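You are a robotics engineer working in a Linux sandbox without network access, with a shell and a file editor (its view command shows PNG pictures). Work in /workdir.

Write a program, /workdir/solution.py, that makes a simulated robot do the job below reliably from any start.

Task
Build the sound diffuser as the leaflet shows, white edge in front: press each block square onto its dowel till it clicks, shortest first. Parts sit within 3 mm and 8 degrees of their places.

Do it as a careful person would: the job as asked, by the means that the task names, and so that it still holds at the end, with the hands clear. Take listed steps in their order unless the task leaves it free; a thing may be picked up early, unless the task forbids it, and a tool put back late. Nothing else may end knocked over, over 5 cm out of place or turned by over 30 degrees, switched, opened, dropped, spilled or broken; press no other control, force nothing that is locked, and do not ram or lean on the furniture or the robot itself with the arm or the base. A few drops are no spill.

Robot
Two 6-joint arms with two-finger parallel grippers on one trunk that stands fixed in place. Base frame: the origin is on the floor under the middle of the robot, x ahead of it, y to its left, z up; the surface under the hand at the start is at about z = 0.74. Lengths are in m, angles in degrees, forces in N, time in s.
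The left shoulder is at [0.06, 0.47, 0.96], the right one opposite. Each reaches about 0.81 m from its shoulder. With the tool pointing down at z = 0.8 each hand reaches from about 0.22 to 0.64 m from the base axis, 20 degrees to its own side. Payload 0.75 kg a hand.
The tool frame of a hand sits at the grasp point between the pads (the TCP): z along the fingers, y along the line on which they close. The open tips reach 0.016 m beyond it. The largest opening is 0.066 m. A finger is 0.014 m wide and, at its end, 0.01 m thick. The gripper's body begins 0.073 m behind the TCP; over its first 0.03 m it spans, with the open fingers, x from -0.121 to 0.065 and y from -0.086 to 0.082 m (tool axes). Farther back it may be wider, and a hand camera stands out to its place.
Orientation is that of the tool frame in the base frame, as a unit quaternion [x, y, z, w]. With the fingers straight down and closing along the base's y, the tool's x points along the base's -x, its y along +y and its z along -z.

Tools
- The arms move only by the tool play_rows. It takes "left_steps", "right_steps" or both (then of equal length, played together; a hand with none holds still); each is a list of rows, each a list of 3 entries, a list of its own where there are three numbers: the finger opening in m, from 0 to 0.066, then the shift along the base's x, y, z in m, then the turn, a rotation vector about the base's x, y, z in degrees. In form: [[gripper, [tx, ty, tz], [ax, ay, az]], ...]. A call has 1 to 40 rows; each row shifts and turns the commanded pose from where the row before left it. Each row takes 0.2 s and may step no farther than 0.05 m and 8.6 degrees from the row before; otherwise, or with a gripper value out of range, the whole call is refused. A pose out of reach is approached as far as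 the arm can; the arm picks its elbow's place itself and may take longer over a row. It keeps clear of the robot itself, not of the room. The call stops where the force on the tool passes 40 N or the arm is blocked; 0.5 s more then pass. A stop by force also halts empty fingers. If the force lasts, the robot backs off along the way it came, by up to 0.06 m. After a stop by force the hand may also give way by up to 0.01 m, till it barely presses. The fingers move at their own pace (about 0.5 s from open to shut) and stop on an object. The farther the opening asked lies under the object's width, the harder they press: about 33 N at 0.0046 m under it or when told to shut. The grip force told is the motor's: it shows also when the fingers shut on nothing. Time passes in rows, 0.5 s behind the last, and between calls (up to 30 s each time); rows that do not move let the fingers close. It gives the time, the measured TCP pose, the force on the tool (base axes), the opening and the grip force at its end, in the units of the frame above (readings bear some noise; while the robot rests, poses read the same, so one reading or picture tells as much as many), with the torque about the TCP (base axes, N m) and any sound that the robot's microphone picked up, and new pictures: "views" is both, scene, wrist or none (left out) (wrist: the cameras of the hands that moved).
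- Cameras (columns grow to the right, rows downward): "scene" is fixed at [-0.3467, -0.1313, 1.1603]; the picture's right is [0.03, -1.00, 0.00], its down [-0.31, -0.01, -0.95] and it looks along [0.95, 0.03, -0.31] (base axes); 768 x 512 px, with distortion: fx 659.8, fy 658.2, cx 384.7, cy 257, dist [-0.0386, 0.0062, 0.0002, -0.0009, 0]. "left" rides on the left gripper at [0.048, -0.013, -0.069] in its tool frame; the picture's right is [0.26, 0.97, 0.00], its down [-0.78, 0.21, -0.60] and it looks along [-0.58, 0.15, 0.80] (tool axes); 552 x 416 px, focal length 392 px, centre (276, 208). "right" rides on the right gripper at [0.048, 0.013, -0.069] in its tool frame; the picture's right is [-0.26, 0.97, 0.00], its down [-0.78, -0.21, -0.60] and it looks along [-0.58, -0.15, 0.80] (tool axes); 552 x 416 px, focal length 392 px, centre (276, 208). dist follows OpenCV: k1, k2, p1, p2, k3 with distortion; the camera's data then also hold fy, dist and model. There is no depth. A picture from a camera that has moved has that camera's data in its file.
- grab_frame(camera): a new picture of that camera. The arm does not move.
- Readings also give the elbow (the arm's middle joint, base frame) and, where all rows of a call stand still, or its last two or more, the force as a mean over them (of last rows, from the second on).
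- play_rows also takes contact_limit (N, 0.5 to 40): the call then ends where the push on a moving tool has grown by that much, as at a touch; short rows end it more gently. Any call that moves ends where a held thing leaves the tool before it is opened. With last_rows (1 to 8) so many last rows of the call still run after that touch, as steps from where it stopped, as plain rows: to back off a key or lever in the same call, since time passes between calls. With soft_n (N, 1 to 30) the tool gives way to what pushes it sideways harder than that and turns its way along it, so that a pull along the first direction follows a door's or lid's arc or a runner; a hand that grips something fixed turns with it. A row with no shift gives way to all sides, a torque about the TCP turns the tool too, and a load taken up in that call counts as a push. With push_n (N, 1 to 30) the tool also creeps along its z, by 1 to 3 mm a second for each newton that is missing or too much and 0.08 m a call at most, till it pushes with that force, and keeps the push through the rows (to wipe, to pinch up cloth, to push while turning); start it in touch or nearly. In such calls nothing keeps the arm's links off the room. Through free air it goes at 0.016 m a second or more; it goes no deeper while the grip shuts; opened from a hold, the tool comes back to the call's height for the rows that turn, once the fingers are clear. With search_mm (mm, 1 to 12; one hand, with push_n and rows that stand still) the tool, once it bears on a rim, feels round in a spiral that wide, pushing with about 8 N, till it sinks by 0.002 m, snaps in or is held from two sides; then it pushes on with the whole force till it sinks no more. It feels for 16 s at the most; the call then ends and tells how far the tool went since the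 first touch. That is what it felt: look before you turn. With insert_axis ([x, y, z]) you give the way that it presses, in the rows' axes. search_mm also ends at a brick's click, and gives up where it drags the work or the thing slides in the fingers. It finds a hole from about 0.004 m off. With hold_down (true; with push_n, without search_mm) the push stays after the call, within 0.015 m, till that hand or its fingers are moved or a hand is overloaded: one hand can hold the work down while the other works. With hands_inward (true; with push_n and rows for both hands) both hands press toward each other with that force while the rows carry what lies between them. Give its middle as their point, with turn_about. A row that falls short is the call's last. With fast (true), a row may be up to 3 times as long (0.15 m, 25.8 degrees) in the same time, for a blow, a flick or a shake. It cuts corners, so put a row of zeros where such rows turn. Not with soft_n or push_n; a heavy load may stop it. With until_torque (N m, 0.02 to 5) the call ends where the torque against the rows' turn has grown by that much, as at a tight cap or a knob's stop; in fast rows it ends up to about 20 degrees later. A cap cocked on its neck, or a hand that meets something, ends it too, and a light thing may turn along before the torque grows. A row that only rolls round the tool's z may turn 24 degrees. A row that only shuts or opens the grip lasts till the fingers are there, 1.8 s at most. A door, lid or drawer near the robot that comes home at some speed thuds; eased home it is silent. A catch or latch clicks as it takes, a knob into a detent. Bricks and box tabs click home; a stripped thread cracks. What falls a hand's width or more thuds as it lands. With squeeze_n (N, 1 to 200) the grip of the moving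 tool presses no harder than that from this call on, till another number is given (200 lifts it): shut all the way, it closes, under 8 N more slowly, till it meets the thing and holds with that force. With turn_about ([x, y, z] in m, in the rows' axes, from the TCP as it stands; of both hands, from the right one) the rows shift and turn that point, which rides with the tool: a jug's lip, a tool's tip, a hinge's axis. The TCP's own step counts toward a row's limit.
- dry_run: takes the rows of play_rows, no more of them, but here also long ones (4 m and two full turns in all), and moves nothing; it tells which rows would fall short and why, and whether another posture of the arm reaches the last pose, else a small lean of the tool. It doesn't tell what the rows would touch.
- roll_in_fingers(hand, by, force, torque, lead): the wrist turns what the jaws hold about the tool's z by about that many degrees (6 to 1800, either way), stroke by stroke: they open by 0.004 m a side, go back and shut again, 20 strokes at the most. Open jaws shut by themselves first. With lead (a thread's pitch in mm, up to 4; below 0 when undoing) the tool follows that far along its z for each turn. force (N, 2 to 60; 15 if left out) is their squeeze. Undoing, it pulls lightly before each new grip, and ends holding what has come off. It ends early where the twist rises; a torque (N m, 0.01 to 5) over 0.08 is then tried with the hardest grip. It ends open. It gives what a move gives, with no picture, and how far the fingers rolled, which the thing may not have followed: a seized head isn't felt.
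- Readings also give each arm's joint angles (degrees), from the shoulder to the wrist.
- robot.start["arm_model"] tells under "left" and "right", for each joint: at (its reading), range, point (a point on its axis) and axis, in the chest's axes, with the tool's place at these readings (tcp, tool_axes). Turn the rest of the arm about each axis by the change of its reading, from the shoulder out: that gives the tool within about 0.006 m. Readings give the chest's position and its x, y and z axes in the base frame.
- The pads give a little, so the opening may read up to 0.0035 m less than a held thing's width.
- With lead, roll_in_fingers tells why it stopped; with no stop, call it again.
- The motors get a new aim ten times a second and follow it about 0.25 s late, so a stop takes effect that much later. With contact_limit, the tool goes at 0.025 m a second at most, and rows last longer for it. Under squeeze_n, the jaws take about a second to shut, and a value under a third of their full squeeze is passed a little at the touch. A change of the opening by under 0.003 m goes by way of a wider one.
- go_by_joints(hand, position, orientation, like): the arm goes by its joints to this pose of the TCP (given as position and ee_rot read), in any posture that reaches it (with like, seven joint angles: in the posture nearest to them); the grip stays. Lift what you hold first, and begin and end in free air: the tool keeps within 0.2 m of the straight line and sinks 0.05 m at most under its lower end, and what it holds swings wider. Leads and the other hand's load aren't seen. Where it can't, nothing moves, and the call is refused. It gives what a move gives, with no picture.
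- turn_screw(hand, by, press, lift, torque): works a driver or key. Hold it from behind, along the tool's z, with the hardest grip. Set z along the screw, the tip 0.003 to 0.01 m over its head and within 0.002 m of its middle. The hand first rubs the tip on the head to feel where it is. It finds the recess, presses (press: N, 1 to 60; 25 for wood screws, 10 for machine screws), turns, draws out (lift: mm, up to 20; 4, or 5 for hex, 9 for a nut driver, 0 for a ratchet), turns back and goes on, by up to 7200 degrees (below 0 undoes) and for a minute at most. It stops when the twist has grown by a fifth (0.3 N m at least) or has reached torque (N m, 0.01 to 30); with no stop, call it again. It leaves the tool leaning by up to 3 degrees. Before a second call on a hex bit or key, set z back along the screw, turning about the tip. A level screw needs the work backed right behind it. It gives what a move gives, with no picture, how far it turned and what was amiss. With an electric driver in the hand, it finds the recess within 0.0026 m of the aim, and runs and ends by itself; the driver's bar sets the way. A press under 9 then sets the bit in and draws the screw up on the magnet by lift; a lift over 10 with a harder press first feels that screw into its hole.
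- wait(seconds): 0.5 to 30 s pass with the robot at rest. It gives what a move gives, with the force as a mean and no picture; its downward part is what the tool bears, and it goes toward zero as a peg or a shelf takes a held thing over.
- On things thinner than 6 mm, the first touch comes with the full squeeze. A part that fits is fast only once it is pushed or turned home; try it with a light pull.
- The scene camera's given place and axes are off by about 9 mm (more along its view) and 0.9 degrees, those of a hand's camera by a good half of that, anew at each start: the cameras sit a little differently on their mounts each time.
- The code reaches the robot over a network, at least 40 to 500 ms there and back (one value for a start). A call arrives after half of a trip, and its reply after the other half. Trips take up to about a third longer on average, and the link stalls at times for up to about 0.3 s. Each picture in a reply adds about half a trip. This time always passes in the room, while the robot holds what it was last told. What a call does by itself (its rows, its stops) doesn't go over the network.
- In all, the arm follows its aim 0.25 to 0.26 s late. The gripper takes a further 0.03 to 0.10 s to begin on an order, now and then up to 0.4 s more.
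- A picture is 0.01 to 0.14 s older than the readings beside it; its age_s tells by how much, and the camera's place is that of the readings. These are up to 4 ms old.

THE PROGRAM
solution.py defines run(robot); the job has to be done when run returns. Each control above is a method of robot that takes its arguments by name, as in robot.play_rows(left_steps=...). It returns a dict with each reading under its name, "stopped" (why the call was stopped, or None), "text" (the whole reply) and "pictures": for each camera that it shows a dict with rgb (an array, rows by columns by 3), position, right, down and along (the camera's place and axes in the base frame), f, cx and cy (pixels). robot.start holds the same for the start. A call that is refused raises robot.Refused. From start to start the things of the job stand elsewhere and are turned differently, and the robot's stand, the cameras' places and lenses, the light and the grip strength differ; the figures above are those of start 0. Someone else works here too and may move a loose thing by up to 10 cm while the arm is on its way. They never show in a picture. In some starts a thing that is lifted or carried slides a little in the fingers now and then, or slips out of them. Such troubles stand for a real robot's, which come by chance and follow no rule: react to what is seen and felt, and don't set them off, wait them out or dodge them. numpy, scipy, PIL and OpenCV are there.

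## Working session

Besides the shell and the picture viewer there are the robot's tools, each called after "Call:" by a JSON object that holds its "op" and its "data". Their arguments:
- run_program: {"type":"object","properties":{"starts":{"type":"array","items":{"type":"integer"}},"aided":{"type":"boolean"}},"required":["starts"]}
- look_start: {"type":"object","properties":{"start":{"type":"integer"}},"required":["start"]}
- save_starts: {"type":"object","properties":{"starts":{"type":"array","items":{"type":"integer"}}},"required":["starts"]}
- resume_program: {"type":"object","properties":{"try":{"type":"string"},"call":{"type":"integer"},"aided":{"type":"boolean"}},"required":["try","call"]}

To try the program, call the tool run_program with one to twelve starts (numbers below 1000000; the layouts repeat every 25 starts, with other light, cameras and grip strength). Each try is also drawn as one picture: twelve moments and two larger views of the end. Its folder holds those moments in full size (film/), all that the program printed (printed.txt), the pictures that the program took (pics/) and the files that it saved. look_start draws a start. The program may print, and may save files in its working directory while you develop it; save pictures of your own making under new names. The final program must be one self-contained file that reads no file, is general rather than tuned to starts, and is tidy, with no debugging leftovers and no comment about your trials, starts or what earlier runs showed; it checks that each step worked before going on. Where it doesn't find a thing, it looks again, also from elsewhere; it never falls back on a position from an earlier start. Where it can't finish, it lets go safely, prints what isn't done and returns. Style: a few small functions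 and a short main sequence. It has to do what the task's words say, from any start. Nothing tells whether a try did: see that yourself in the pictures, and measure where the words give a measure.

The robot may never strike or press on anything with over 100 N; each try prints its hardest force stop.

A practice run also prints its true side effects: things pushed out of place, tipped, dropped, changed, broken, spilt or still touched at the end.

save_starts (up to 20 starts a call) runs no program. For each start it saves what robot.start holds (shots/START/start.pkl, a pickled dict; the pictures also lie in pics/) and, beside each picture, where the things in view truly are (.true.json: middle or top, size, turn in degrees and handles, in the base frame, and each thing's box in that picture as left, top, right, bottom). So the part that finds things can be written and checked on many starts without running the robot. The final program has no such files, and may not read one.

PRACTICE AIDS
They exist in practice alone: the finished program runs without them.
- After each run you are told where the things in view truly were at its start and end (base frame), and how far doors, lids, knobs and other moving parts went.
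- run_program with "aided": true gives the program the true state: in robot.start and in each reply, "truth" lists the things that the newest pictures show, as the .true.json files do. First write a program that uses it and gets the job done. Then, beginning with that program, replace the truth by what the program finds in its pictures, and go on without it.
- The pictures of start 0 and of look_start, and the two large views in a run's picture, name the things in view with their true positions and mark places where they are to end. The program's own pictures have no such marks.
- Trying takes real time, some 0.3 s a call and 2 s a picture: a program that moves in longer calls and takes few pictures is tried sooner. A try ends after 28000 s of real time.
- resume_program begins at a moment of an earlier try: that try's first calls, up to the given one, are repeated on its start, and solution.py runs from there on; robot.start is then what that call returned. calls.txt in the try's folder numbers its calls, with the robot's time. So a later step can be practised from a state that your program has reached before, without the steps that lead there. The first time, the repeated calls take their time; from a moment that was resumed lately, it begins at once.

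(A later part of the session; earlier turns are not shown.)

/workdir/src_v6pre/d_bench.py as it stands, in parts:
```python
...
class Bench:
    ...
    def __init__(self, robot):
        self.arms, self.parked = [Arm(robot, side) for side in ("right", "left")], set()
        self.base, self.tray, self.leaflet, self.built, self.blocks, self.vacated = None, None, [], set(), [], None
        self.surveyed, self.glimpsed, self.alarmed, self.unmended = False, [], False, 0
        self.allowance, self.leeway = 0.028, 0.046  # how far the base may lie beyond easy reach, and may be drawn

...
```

```bash
cd /workdir; for s in 133 158 183 231 281; do echo == $s; grep -v "picture\| est \|fit q\|plan_clearing\|close_on\|lower\|sight_load\|held changed\|residuals" runs/035_start$s/log.txt | cut -c1-150 | sed 's/  */ /g' | grep -v "^ short(\|^ low(\|^ tall(\|^ long(\|sight_\|release\|calibrate\|find_base" | head -30; done
```

```text
== 133
[7 t=36] -> (628.6 -70.2 740.0 y-32.0 t0.0) errors [-0. 0. -0.3 2.6 -0.1 0.1]
[7 t=36] survey 
[12 t=101] -> missing {} tray (464.0 130.5 740.0 y-43.4 t0.0)
[20 t=152] -> (482.9 132.2 739.7 y-43.4 t0.0) errors [ 0.1 0.2 -0.4 -3.4 -0.8 0.6]
[21 t=158] ALIGN shift [-18.7 -2.3 0. ] cal [-18.8 -1.7] ['q0.69 n1393', 'q0.50 n1494', 'q0.52 n1282']
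[21 t=158] draw_base 
[24 t=170] -> (629.3 -70.2 740.1 y-32.1 t0.1)
[37 t=195] -> (602.4 -97.7 739.9 y-39.7 t0.2)
[37 t=195] make_room 
[37 t=195] move_block 
[37 t=195] pick left tall (512.8 132.1 749.0 y46.6 t0.0) lean 28 roll 92
[41 t=213] -> (513.8 131.4 749.5 y46.5 t0.0)
[47 t=224] put_down (605.4 134.5 749.0 y-43.4 t0.0)
[59 t=245] make_room 
[59 t=245] MISHAP no short block can be brought to its dowel
[59 t=245] let_go 
[63 t=260] -> (601.8 -98.0 738.9 y-39.7 t0.3)
[63 t=260] survey 
[65 t=278] -> missing {} tray (464.0 130.5 740.0 y-43.4 t0.0)
[65 t=278] draw_base 
[67 t=291] -> (602.4 -97.6 739.6 y-39.7 t0.1)
[80 t=314] -> (592.2 -106.3 740.0 y-42.7 t0.1)
[82 t=318] -> (592.1 -106.6 739.4 y-42.6 t0.1)
[82 t=318] pick right short (367.9 79.7 749.0 y46.6 t0.0) lean 40 roll -18
[87 t=334] -> (369.3 79.0 747.8 y46.6 t0.0)
[96 t=349] press_home (0, 2) short
[109 t=372] HEARD snap STOPPED None
[113 t=383] END cpu 119
== 158
[7 t=37] -> (629.2 -71.5 740.0 y-32.4 t0.0) errors [-0. -0.2 -0.1 2.5 -0.2 0.5]
[7 t=37] survey 
[12 t=101] -> missing {} tray (464.7 128.1 740.0 y-43.8 t0.0)
[19 t=151] -> (479.2 128.4 739.4 y-43.8 t0.0) errors [ 0.6 0.4 -0.4 -3.5 -0.8 0.6]
[20 t=157] ALIGN shift [-14.9 -0.7 0. ] cal [-14.5 -0.3] ['q0.80 n1402', 'q0.58 n1461', 'q0.63 n1287']
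[20 t=157] draw_base 
[23 t=170] -> (629.6 -71.5 739.7 y-32.5 t0.1)
[36 t=193] -> (599.9 -104.2 739.8 y-41.8 t0.1)
[39 t=202] -> (600.2 -103.9 739.3 y-41.7 t0.1)
[39 t=202] pick right short (368.5 77.3 749.0 y46.3 t0.0) lean 40 roll -18
[44 t=218] -> (369.6 77.9 747.9 y46.2 t0.0)
[53 t=232] press_home (0, 2) short
[64 t=253] HEARD snap STOPPED None
[68 t=264] END cpu 97
== 183
[7 t=34] -> (628.4 -71.4 740.0 y-32.2 t0.0) errors [-0. -0.1 -0.3 2.5 0. 0.4]
[7 t=34] survey 
[12 t=93] -> missing {} tray (463.5 127.9 740.0 y-43.4 t0.0)
[20 t=140] -> (480.5 130.3 739.7 y-43.4 t0.0) errors [ 0.3 0.1 -0.2 -3.5 -0.9 0.6]
[21 t=145] ALIGN shift [-17.3 -2.6 0. ] cal [-17. -2.5] ['q0.84 n1358', 'q0.60 n1452', 'q0.68 n1276']
[21 t=145] draw_base 
[25 t=158] -> (628.8 -71.6 740.0 y-32.2 t0.0)
[39 t=178] -> (602.1 -102.4 739.7 y-40.2 t0.1)
[39 t=178] make_room 
[39 t=178] move_block 
[39 t=178] pick left tall (413.5 225.3 749.0 y46.2 t0.0) lean 28 roll 92
[44 t=194] -> (415.4 227.7 748.5 y46.9 t0.0)
[50 t=202] put_down (604.9 131.7 749.0 y-43.4 t0.0)
[61 t=218] make_room 
[61 t=218] MISHAP no short block can be brought to its dowel
[61 t=218] let_go 
[65 t=232] -> (601.8 -102.3 740.1 y-40.1 t0.1)
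[65 t=232] survey 
[67 t=248] -> missing {} tray (463.5 127.9 740.0 y-43.4 t0.0)
[67 t=248] draw_base 
[70 t=261] -> (602.3 -102.3 740.1 y-40.1 t0.1)
[84 t=280] -> (593.5 -110.7 740.0 y-42.8 t0.1)
[87 t=285] -> (593.1 -110.5 740.1 y-42.7 t0.1)
[87 t=285] pick right short (368.4 77.5 749.0 y46.6 t0.0) lean 40 roll -18
[92 t=299] -> (369.6 78.0 747.5 y46.2 t0.0)
[101 t=310] press_home (0, 2) short
[113 t=327] HEARD snap STOPPED None
[117 t=336] END cpu 114
== 231
[7 t=37] -> (614.5 -181.4 739.9 y-33.7 t0.0) errors [ 0. -0.1 0.1 -3.5 -0.1 -5.1]
[7 t=37] survey 
[9 t=59] -> missing {} tray (442.7 9.9 740.0 y-46.9 t0.0)
[16 t=103] -> (449.8 14.5 739.0 y-46.9 t0.0) errors [-1.2 0.3 -1. 4.3 -2.4 0.3]
[17 t=109] ALIGN shift [-3.3 -3. 0. ] cal [-7.1 -4.6] ['q0.68 n1328', 'q0.53 n1361', 'q0.54 n1209']
[17 t=109] make_room 
[17 t=109] move_block 
[17 t=109] pick left tall (398.1 110.1 749.0 y43.1 t0.0) lean 36 roll 104
[20 t=126] -> (399.3 109.7 749.8 y43.2 t0.0)
[26 t=136] put_down (584.1 5.2 749.0 y-46.9 t0.0)
[40 t=158] make_room 
[40 t=158] MISHAP no short block can be brought to its dowel
[40 t=158] let_go 
[44 t=174] -> (614.8 -181.5 739.8 y-33.6 t0.2)
[44 t=174] survey 
[46 t=191] -> missing {} tray (442.7 9.9 740.0 y-46.9 t0.0)
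[46 t=191] draw_base 
[49 t=205] -> (614.6 -181.2 739.7 y-33.6 t0.2)
[63 t=228] -> (599.4 -197.5 739.6 y-38.5 t0.2)
[66 t=234] -> (600.5 -198.0 739.4 y-38.7 t0.2)
[66 t=234] pick right short (343.9 -35.8 749.0 y42.9 t0.0) lean 28 roll -17
[71 t=250] -> (345.1 -35.3 749.6 y42.9 t0.0)
[80 t=263] press_home (0, 2) short
[91 t=281] HEARD snap STOPPED None
[94 t=290] END cpu 83
== 281
[7 t=36] -> (614.4 -182.0 739.9 y-34.1 t0.0) errors [-0. -0.1 0.2 -3.5 -0.1 -4.7]
[7 t=36] survey 
[9 t=57] -> missing {} tray (443.7 8.3 740.0 y-47.2 t0.0)
[16 t=99] -> (445.7 10.5 739.5 y-47.2 t0.0) errors [-0.5 0. -0.7 4. -2.8 0.9]
[17 t=105] ALIGN shift [-1.4 -2.7 0. ] cal [-2. -2.2] ['q0.84 n1381', 'q0.64 n1404', 'q0.67 n1233']
[17 t=105] make_room 
[17 t=105] move_block 
[17 t=105] pick left tall (398.6 107.2 749.0 y42.8 t0.0) lean 36 roll 104
[20 t=120] -> (400.3 107.5 748.7 y42.6 t0.0)
[26 t=129] put_down (585.0 2.7 749.0 y-47.2 t0.0)
[41 t=149] make_room 
[41 t=149] MISHAP no short block can be brought to its dowel
[41 t=149] let_go 
[45 t=164] -> (614.4 -182.4 740.0 y-34.1 t0.1)
[45 t=164] survey 
[47 t=181] -> missing {} tray (443.7 8.3 740.0 y-47.2 t0.0)
[47 t=181] draw_base 
[49 t=193] -> (614.5 -181.8 739.7 y-34.2 t0.1)
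[62 t=212] -> (587.8 -264.9 739.2 y-35.3 t0.1)
[64 t=218] -> (587.5 -265.8 739.3 y-35.4 t0.2)
[64 t=218] pick right short (437.3 -137.5 749.0 y42.4 t0.0) lean 16 roll 1
[69 t=232] -> (436.5 -137.8 748.9 y42.7 t0.0)
[78 t=244] press_home (0, 2) short
[89 t=264] HEARD snap STOPPED stopped in row 6 (right hand): it sank and bears again, or is held from two sides; the commanded pose is now the meas
[89 t=264] SEARCH ["right joints allow a turn about the tool's z of: [210.0, -140.0]", 'the right tool went since the first touch: [-0.0001, 0.0001
[92 t=273] END cpu 86
```

```bash
cd /workdir; sed -i 's/self.allowance, self.leeway = 0.028, 0.046  #/self.allowance, self.leeway = 0.028, 0.05  #/' src/d_bench.py; python dev/build.py final; awk 'length>120' solution.py; cp solution.py final_v6.py; rm -rf src_v6pre; cp -r src src_v6; cat src/a_shapes.py src/b_vision.py
```

```text
1475 lines
"""Builds the sound diffuser: each block is pressed onto its dowel as the leaflet shows, shortest first.

Things are found by fitting their edges to the hand cameras' pictures, and the same fits measure each arm's
errors. The arm that faces the white edge builds; the other one passes it the blocks that it can't reach.
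"""
import re
from collections import Counter, namedtuple
from contextlib import contextmanager
from functools import lru_cache
from itertools import product

import cv2
import numpy as np
from scipy.optimize import least_squares
from scipy.spatial.transform import Rotation

inv, norm, rad = np.linalg.inv, np.linalg.norm, np.radians

# The leaflet's view from above, with the white edge at the bottom.
LEAFLET = """tall  low   short low
             short tall  long  tall
             long  -     low   long
             low   short tall  short"""
PLAN = {(row, column): kind for row, line in enumerate(LEAFLET.splitlines())
        for column, kind in enumerate(line.split()) if kind != "-"}
HEIGHT = {"short": 0.025, "low": 0.05, "tall": 0.075, "long": 0.1}
REDNESS = {"short": (-0.15, 0.43), "low": (0.3, 3), "tall": (-3, -0.12), "long": (-0.15, 0.46)}  # log(red / green)
SIDE, PITCH, PLATE, DOWEL = 0.038, 0.04, 0.028, 0.014
TABLE, TRAY_TOP, TRAY_HALF = 0.74, 0.749, 0.129
OPEN, GAPE, AJAR, NARROW = 0.066, 0.056, 0.044, 0.03
HERE, DOWN = np.eye(4), np.array([0, 0, -1, 0, 0, 0.0])


class Mishap(Exception):
    """A step didn't work."""


# Poses

def frame(place=(0, 0, 0), turn=np.eye(3)):
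    pose = np.eye(4)
    pose[:3, :3], pose[:3, 3] = turn, place
    return pose


def twist(x):
    return frame(x[:3], cv2.Rodrigues(np.array(x[3:], float))[0])


def untwist(pose):
    return np.r_[pose[:3, 3], Rotation.from_matrix(pose[:3, :3]).as_rotvec()]


def level(x, y, z, yaw=0.0):
    return twist([x, y, z, 0, 0, yaw])


def raised(pose, by):
    return level(0, 0, by) @ pose


def heading(pose):
    return np.arctan2(pose[1, 0], pose[0, 0])


def wrapped(angle, period=2 * np.pi):
    return (angle + period / 2) % period - period / 2


def apply(pose, points):
    return np.asarray(points) @ pose[:3, :3].T + pose[:3, 3]


def gap(goal, pose):
    """The shift and the turn, in the robot's axes, that lead from a pose to a goal."""
    return np.r_[goal[:3, 3] - pose[:3, 3], untwist(goal @ inv(pose))[3:]]


def moved(pose, way):
    return frame(pose[:3, 3] + way[:3], twist(way)[:3, :3] @ pose[:3, :3])


def upright(pose):
    return level(*pose[:3, 3], heading(pose))


def is_level(pose):
    return pose[2, 2] > np.cos(rad(3))


def quarters(pose):
    return [pose @ level(0, 0, 0, k * np.pi / 2) for k in range(4)]


def hand_pose(place, bearing, lean=0.0):
    """Fingers down, the camera looking along the bearing, the tips leant that way too."""
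    return level(*place, bearing) @ twist([0, 0, 0, 0, np.pi - lean, 0])


def seat(cell):
    return level((cell[1] - 1.5) * PITCH, (1.5 - cell[0]) * PITCH, PLATE)


def lying(kind):
    """A block's pose over its footprint when it lies on its side, with the hole toward x."""
    return twist([HEIGHT[kind] / 2, 0, SIDE / 2, 0, -np.pi / 2, 0])


# Shapes. A thing is a list of parts, each a shape with its pose.

class Solid:
    """A convex stack of rings. One with a tint shows only its silhouette, and has more of it than its background."""

    def __init__(self, rings, tint=(0, 0, 0)):
        n = len(rings[0])
        self.corners, self.tint = np.vstack(rings), tint
        faces = [list(range(n))[::-1], [len(self.corners) - n + i for i in range(n)]]
        faces += [[k + i, k + (i + 1) % n, k + n + (i + 1) % n, k + n + i]
                  for k in range(0, len(self.corners) - n, n) for i in range(n)]
        a, b, c = (self.corners[[face[i] for face in faces]] for i in range(3))
        self.normals = np.cross(b - a, c - b)
        self.normals /= norm(self.normals, axis=1)[:, None]
        self.offsets = (self.normals * a).sum(1)
        owner = {(face[i - 1], face[i]): k for k, face in enumerate(faces) for i in range(len(face))}
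        self.edges = np.array([(i, j, k, owner[j, i]) for (i, j), k in owner.items() if i < j])

    def outline(self, eye):
        """The ends of the edges that show from the eye."""
        left, right = (self.normals @ eye > self.offsets)[self.edges[:, 2:]].T
        creases = left & right & (not any(self.tint))
        return self.corners[np.vstack([self.edges[left & ~right | creases, :2], self.edges[right & ~left, 1::-1]])]

    def distance(self, point):
        return (self.normals @ point - self.offsets).max()

    def hides(self, eye, points):
        rate = (points - eye) @ self.normals.T
        reach = (self.offsets - 2e-4 - self.normals @ eye) / np.where(rate == 0, 1e-12, rate)
        return np.where(rate < 0, reach, 0).max(1) < np.where(rate >= 0, reach, 1).min(1).clip(max=1)


class Wires:
    """Bare edges, for a thing that is always seen from the same side."""
    tint = (0, 0, 0)

    def __init__(self, ends):
        self.ends = np.array(ends)

    def outline(self, eye):
        return self.ends

    def hides(self, eye, points):
        return np.zeros(len(points), bool)


def box(x, y, z, tint=(0, 0, 0)):
    return Solid([[(x[0], y[0], h), (x[1], y[0], h), (x[1], y[1], h), (x[0], y[1], h)] for h in z], tint)


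def ring(radius, z):
    around = np.linspace(0, 2 * np.pi, 16, endpoint=False)
    return np.c_[radius * np.cos(around), radius * np.sin(around), np.full(16, z)]


BEVEL = 0.0003  # by this much a block's rounded edges shrink its outline
BLOCK = {kind: box(*[(BEVEL - SIDE / 2, SIDE / 2 - BEVEL)] * 2, (BEVEL, top - BEVEL)) for kind, top in HEIGHT.items()}
PEG = Solid([ring(0.004, 0), ring(0.004, DOWEL - 0.002), ring(0.0026, DOWEL)], (1, 0, -1))
BOARD = box((-0.089, 0.089), (-0.089, 0.089), (0, PLATE))
WHITE_EDGE = box((-0.09, 0.09), (-0.091, -0.0838), (0.0265, 0.0283), (1, 1, 1))
LEAFLET_SLOPE = [(box((-0.11, 0.36), (0.115 + 0.02 * k, 0.4), (0, 0.0346 * k + 0.02)), HERE) for k in range(8)]
FINGER = np.array([(8.8, 0, 17.5), (-1.6, 0, 17.5), (19.8, 5.8, -40), (-21.7, 5.8, -40), (20, 27.7, -40),
                   (2.2, 1.8, -0.3), (10.1, 5.8, -40), (-12.1, 5.8, -40)]) / 1000
FINGER_EDGES = [[0, 1], [0, 2], [1, 3], [0, 4], [5, 6], [5, 7]]


def base_parts(built):
    return [(BOARD, HERE), (WHITE_EDGE, HERE)] + [(BLOCK[kind] if cell in built else PEG, seat(cell))
                                                  for cell, kind in PLAN.items()]


def placed(parts, pose):
    return [(shape, pose @ at) for shape, at in parts]


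def fingers(opening):
    return [(FINGER + (0, opening / 2, 0)) * (1, side, 1) for side in (-1, 1)]


@lru_cache
def hand_points(opening):
    """Points on the fingers and the gripper's body, in the tool frame."""
    points = list(product(np.linspace(-0.121, 0.065, 8), np.linspace(-0.086, 0.086, 8), (-0.073, -0.11)))
    for back, across, out, side in product(np.linspace(0, 0.09, 13), (-1, 0, 1), (0, 0.5, 1), (-1, 1)):
        width, thickness = 0.007 + 0.25 * back, max(0.01, 0.004 + 0.42 * back)
        points.append((0.002 + across * width, side * (opening / 2 + out * thickness), 0.0175 - back))
    return np.array(points)


class Ground:
    """The height of what stands on the bench, and the ceiling under which loose things may turn up anywhere."""

    def __init__(self, parts, floor, ceiling):
        rows = []
        for shape, pose in parts:
            corners = apply(pose, shape.corners)
            (x, y), (length, width), angle = cv2.minAreaRect(np.float32(corners[:, :2]))
            rows.append((x, y, np.cos(rad(angle)), np.sin(rad(angle)), length / 2, width / 2, corners[:, 2].max()))
        self.columns, self.floor, self.ceiling = np.reshape(rows, (-1, 7)).T, floor, ceiling

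    def headroom(self, points, margin):
        x, y, cos, sin, length, width, top = self.columns
        dx, dy = points[:, :1] - x, points[:, 1:2] - y
        over = (abs(dx * cos + dy * sin) < length + margin) & (abs(dy * cos - dx * sin) < width + margin)
        return (points[:, 2] - (over * top).max(1, initial=self.floor)).min()
# Seeing

Fit = namedtuple("Fit", "pose quality count information")


class Block:
    """A loose block. Its frame is at the hole, with z along its length."""

    def __init__(self, kind, pose):
        self.kind, self.pose, self.quality = kind, pose, 0.0

    def part(self):
        return BLOCK[self.kind], self.pose

    def corners(self):
        return apply(self.pose, BLOCK[self.kind].corners)

    def lies(self):
        return self.pose[2, 2] < 0.5

    def posture(self):
        return lying(self.kind) if self.lies() else HERE

    def footprint(self):
        return self.pose @ inv(self.posture())

    def middle(self):
        return self.corners().mean(0)

    def reversed(self):
        """The pose that it has if the hole is in the other end."""
        return self.pose @ twist([0, 0, HEIGHT[self.kind], np.pi, 0, 0])

    def turned_like(self, other):
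        """Of the poses in which it looks the same, the one nearest to another."""
        return min(quarters(self.pose) + quarters(self.reversed()), key=lambda pose: norm(gap(pose, other)[3:]))

    def rim(self):
        return apply(self.footprint(), top_edges(self.kind, self.posture())[0])

    def bottom(self):
        return self.corners()[:, 2].min()

    def overlaps(self, shape, pose, margin=0.4 * SIDE):
        return shape.distance(apply(inv(pose) @ self.footprint(), (0, 0, 0.012))) < margin


class View:
    """A picture with its camera's pose, and a mask of where the fingers don't cover it."""

    def __init__(self, picture, pose):
        self.f, self.centre = picture["f"], np.array([picture["cx"], picture["cy"]]) - 0.5
        self.rgb, self.pose = np.ascontiguousarray(picture["rgb"]), pose
        self.image = cv2.GaussianBlur(np.float32(self.rgb), (0, 0), 0.7)
        self.clear = np.zeros(self.rgb.shape[:2], np.uint8)
        self.clear[3:-3, 3:-3] = 1

    def mask_fingers(self, tool, opening):
        for finger in fingers(opening):
            tip, back = finger[[0, 1, 0]], finger[[2, 3, 4]]
            corners = self.pixels(apply(tool, np.vstack([tip, tip + 1.3 * (back - tip)])))
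            hull = cv2.convexHull(np.int32(np.clip(corners, -5000, 5000)))
            cv2.fillConvexPoly(self.clear, hull, 0)
            cv2.polylines(self.clear, [hull], True, 0, 7)

    def pixels(self, points):
        seen = (points - self.pose[:3, 3]) @ self.pose[:3, :3]
        return seen[..., :2] / np.maximum(seen[..., 2:], 1e-3) * self.f + self.centre

    def indices(self, pixels):
        return tuple(np.clip(pixels[..., 1 - i] + 0.5, 0, self.clear.shape[i] - 1).astype(int) for i in (0, 1))

    def shows(self, points, others=()):
        seen = self.clear[self.indices(self.pixels(points))] > 0
        for shape, pose in others:
            seen[seen] = ~shape.hides(apply(inv(pose), self.pose[:3, 3]), apply(inv(pose), points[seen]))
        return seen

    def colours(self, points):
        return self.image[self.indices(self.pixels(points))] + 5

    def across(self, points, directions):
        """The pixels of points on edges, and the edges' unit normals in the picture."""
        at = self.pixels(points)
        along = self.pixels(points + 1e-4 * directions) - at
        return at, along[..., ::-1] * (-1, 1) / (norm(along, axis=-1, keepdims=True) + 1e-12)

    def edge_points(self, parts, pose, spacing):
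        """Points on the edges that a thing turns to the camera, with their directions and tints, in its own frame."""
        eye = apply(inv(pose), self.pose[:3, 3])
        ends = [apply(at, shape.outline(apply(inv(at), eye))) for shape, at in parts]
        owner = np.repeat(np.arange(len(parts)), [len(e) for e in ends])
        ends = np.vstack(ends)
        span = norm(np.diff(self.pixels(apply(pose, ends)), axis=1)[:, 0], axis=1)
        marks = np.r_[0, np.cumsum(np.minimum(span, 1000))]
        share = np.interp(np.arange(spacing / 2, marks[-1], spacing), marks, np.arange(len(marks)))
        index = np.minimum(share.astype(int), len(ends) - 1)
        directions = (ends[:, 1] - ends[:, 0])[index]
        points = ends[index, 0] + directions * (share - index)[:, None]
        keep = np.ones(len(points), bool)
        for k, (shape, at) in enumerate(parts):
            test = keep & (owner[index] != k)
            keep[test] = ~shape.hides(apply(inv(at), eye), apply(inv(at), points[test]))
        tints = np.array([shape.tint for shape, _ in parts])[owner[index]]
        return points[keep], (directions / norm(directions, axis=1)[:, None])[keep], tints[keep]

    def edge_offsets(self, at, normals, tints, radius):
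        """For each pixel: how far along its normal the colour edges lie, and how distinct they are."""
        steps = np.arange(-radius - 1.5, radius + 1.6, 0.5)
        profile = []
        for side in (-1.2, 0, 1.2):
            grid = np.float32((at + side * normals[:, ::-1] * (1, -1))[:, None] + steps[:, None] * normals[:, None])
            profile.append(cv2.remap(self.image, grid, None, cv2.INTER_LINEAR, borderMode=cv2.BORDER_REPLICATE))
        mean = np.mean(profile, 0)
        change = mean[:, 2:] - mean[:, :-2]
        slope = norm(change, axis=2)
        expected = (change[:, 1:-1] * tints[:, None]).sum(2) <= 0
        sideways = norm((profile[2] - profile[0])[:, 2:-2], axis=2) / 2.4
        a, b, c = slope[:, :-2], slope[:, 1:-1], slope[:, 2:]
        offsets = steps[2:-2] + 0.25 * np.clip((a - c) / np.minimum(a - 2 * b + c, -1e-6), -1, 1)
        contrast = b / (2.0 + 0.02 * mean[:, 2:-2].mean(2))
        return offsets, ((b > a) & (b >= c) & (sideways < 0.6 * b) & expected) * contrast ** 2 / (4 + contrast ** 2)

    def edge_maps(self, blur):
        """For each of eight edge directions, how near a pixel is to such an edge."""
        xx = yy = xy = 0
        for channel in cv2.split(self.image):
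            gx, gy = (cv2.Sobel(np.sqrt(channel + 8), cv2.CV_32F, 1 - i, i, scale=2) for i in (0, 1))
            xx, yy, xy = xx + gx * gx, yy + gy * gy, xy + gx * gy
        angle, strength = 0.5 * np.arctan2(2 * xy, xx - yy), (xx + yy) / (xx + yy + 25)
        disc = cv2.getStructuringElement(cv2.MORPH_ELLIPSE, (2 * blur + 1,) * 2)
        maps = [cv2.blur(cv2.dilate(strength * abs(np.cos(angle - k * np.pi / 8)) ** 16, disc), (blur | 1,) * 2)
                for k in range(8)]
        clutter = sum(maps) / 16
        return np.array([np.where(self.clear > 0, 100 * (m - clutter), 8).astype(np.int8) for m in maps])


def fit(view, parts, guess, spread, others=(), radii=(10, 6, 4, 2, 2)):
    """Fits a thing's edges to the picture, about a guess of that spread. The quality is the share of edges found."""
    pose, prior = guess, np.diag(1 / np.square(spread))
    for radius in radii:
        edges = view.edge_points(parts, pose, 3 if radius < 4 else 5)
        seen = view.shows(apply(pose, edges[0]), others)
        if seen.sum() < 12:
            return Fit(guess, 0.0, 0, np.zeros((6, 6)))
        points, directions, tints = (part[seen] for part in edges)
        start, normals = view.across(apply(pose, points), directions @ pose[:3, :3].T)
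        offsets, strength = view.edge_offsets(start, normals, tints, radius)

        def shift(trial):
            return ((view.pixels(apply(trial, points)) - start) * normals).sum(1)

        slopes = np.array([shift(pose @ twist(1e-5 * axis)) for axis in np.eye(6)]).T / 1e-5
        for width in radius * np.array([0.6, 0.5, 0.4, 0.3, 0.25]):
            gaps = offsets - shift(pose)[:, None]
            belief = strength * np.exp(-0.5 * np.minimum((gaps / width) ** 2, 50))
            belief /= belief.sum(1, keepdims=True) + 0.15
            scale = 1 / (6 * max(width, 0.5) ** 2)
            information = scale * (slopes.T * belief.sum(1)) @ slopes
            pull = scale * slopes.T @ (belief * gaps).sum(1) - prior @ untwist(inv(guess) @ pose)
            pose = pose @ twist(np.linalg.solve(information + prior, pull))
    found = np.minimum(1, 2 * strength * (abs(offsets - shift(pose)[:, None]) < 1)).max(1)
    return Fit(pose, found.mean(), len(points), information)


def sweep(view, maps, points, directions, places, yaws, count):
    """The level poses, over a grid of places and turns, at which these edges best match the picture."""
    def score(part, turn):
        at, normals = view.across(part[:, None] + apply(turn, points), apply(turn, directions))
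        bins = np.rint(np.arctan2(normals[..., 1], normals[..., 0]) * 8 / np.pi).astype(int) % 8
        return maps[(bins, *view.indices(at))].mean(1)

    chunks = np.array_split(places, len(places) * len(points) // 4000 + 1)
    scores = [np.concatenate([score(part, level(0, 0, 0, yaw)) for part in chunks]) for yaw in yaws]
    best, turns = np.max(scores, 0), np.argmax(scores, 0)
    found = []
    while len(found) < count and best.max(initial=0) > 0:
        k = best.argmax()
        found.append((best[k], level(*places[k], yaws[turns[k]])))
        best[norm(places - places[k], axis=1) < 0.013] = 0
    return found


def grid_around(centre, reach, step):
    marks = np.arange(-reach, reach + 1e-6, step)
    return np.array([(x, y, 0) for x in marks for y in marks if np.hypot(x, y) <= reach]) + centre


def locate(view, parts, near, reach, swing, others=()):
    """Searches for a large thing within a reach and a swing (in degrees) of a pose."""
    points, directions, _ = view.edge_points(parts, near, 5)
    some = np.linspace(0, len(points) - 1, 120).astype(int)
    step, blur = (0.005, 4) if reach < 0.08 else (0.008, 6)
    places, yaws = grid_around(near[:3, 3], reach, step), heading(near) + rad(np.arange(-swing, swing + 1, blur - 1))
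    guesses = sweep(view, view.edge_maps(blur), points[some], directions[some], places, yaws, blur)
    fits = [fit(view, parts, guess, [0.01] * 3 + [0.05] * 3, others, (14, 10, 6, 4, 2, 2)) for _, guess in guesses]
    return max(fits + [Fit(near, 0.0, 0, None)], key=lambda found: found.quality * min(found.count, 200))


def find_mount(picture, nominal, opening):
    """The hand camera's pose in the tool frame, from where the fingers show in its picture."""
    view = View(picture, nominal)
    parts = [(Wires([finger[edge] for finger in fingers(opening) for edge in FINGER_EDGES]), HERE)]
    points, directions, _ = view.edge_points(parts, HERE, 10)
    seen, marks = view.shows(points), np.arange(-0.009, 0.0091, 0.001)
    shifts = np.array(list(product(marks, marks, 2 * marks))) @ nominal[:3, :3].T
    _, guess = sweep(view, view.edge_maps(3), points[seen], directions[seen], shifts, [0.0], 1)[0]
    return inv(fit(view, parts, guess, [0.003] * 3 + [0.005] * 3, radii=(6, 4, 2, 2)).pose) @ nominal


def has_colour(view, kind, pose, others=()):
    """Whether the most strongly coloured of the faces in view has the colour of this kind of block."""
    shape, half = BLOCK[kind], np.array([SIDE, SIDE, HEIGHT[kind]]) / 2
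    sight, redness = apply(inv(pose), view.pose[:3, 3]) - half * (0, 0, 1), []
    for normal in shape.normals[shape.normals @ sight > 0.25 * norm(sight)]:
        patch = np.array(list(product((-0.6, 0, 0.6), repeat=3))) * (1 - abs(normal)) + normal
        points = apply(pose, half * (patch + (0, 0, 1)))
        colours = view.colours(points[view.shows(points, others)])
        if len(colours) > 8:
            redness.append(np.log(np.median(colours[:, 0] / colours[:, 1])))
    return bool(redness) and REDNESS[kind][0] < max(redness, key=lambda r: abs(r - 0.1)) < REDNESS[kind][1]


def top_edges(kind, posture):
    """Points on the edges of a block's upper face and their directions, the block's footprint being at the origin."""
    corners = apply(posture, BLOCK[kind].corners)
    x, y, z = corners.max(0)
    starts = np.array([(-x, -y, z), (x, -y, z), (x, y, z), (-x, y, z)])
    sides = np.roll(starts, -1, 0) - starts
    points = np.vstack([starts + share * sides for share in (0.12, 0.37, 0.63, 0.88)])
    return points, np.tile(sides / norm(sides, axis=1)[:, None], (4, 1))


def fit_block(view, block, others, sway):
    parts, spread = [(BLOCK[block.kind], block.posture())], [0.005] * 3 + [sway, sway, 0.1]
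    return fit(view, parts, block.footprint(), spread, others, (8, 5, 3, 2, 2))


def refutes(view, block, others):
    """Whether the picture should show this block, and doesn't."""
    return view.shows(block.rim(), others).mean() > 0.7 and fit_block(view, block, others, 0.02).quality < 0.55


def attitudes(kind, fallen):
    """The ways in which a block may rest: its posture, its tilt about a lower edge, and the turns that tell apart."""
    yield HERE, HERE, 90
    if fallen:
        yield lying(kind), HERE, 180
        for (posture, length), angle in product([(HERE, SIDE), (lying(kind), HEIGHT[kind])], rad([16, 34])):
            yield posture, twist([0, 0, length / 2 * np.sin(angle), 0, angle, 0]), 360


def guess_blocks(view, kinds, near, reach, others, fallen):
    """Blocks whose upper faces match edges in the picture, the best first."""
    maps, guesses, step = view.edge_maps(3), [], np.clip(norm(near - view.pose[:3, 3]) / 90, 0.002, 0.004)
    places = grid_around(np.r_[near[:2], TRAY_TOP - 0.002], reach, step)
    for kind in kinds:
        for posture, tilt, span in attitudes(kind, fallen):
            points, directions = top_edges(kind, posture)
            points, directions = apply(tilt, points), directions @ tilt[:3, :3].T
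            shown, yaws = places[view.shows(places + points.mean(0), others)], rad(np.arange(0, span, 6))
            guesses += [(score, Block(kind, pose @ tilt @ posture)) for score, pose
                        in sweep(view, maps, points, directions, shown, yaws, 5 if fallen else 12) if score > 30]
    return [block for _, block in sorted(guesses, key=lambda guess: -guess[0])]


def spot_blocks(view, kinds, near, reach, others, fallen=False):
    """The blocks of these kinds that show within reach of a place, among other things. Fallen ones may lean or lie."""
    found = []
    for block in guess_blocks(view, kinds, near, reach, others, fallen):
        rivals = [other for other in found if fallen and block.overlaps(*other.part())]
        known = others + [other.part() for other in found if other not in rivals]
        if view.shows(block.rim(), known).mean() > 0.8 and has_colour(view, block.kind, block.pose, known):
            seen = fit_block(view, block, known, 0.15 if fallen else 0.01)
            footprint = upright(seen.pose) if is_level(seen.pose) else seen.pose
            block.pose, block.quality = footprint @ block.posture(), seen.quality
            grounded = abs(block.bottom() - TRAY_TOP + 0.004) < 0.014 and not any(block.overlaps(*at) for at in known)
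            if grounded and seen.quality > max([0.77 if fallen else 0.72] + [other.quality for other in rivals]):
                found = [other for other in found if other not in rivals] + [block]
    return found


def shows_hole(view, end):
    """Whether a spot near the middle of a block's end is much darker than the face all round it."""
    spots = grid_around((0, 0, 0), 0.006, 0.001)[:, None]
    inner, outer = (view.colours(apply(end, spots + ring(radius, 0))).sum(2) for radius in (0.0012, 0.008))
    return (np.median(inner, 1) / np.percentile(outer, 20, 1)).min() < 0.7
```

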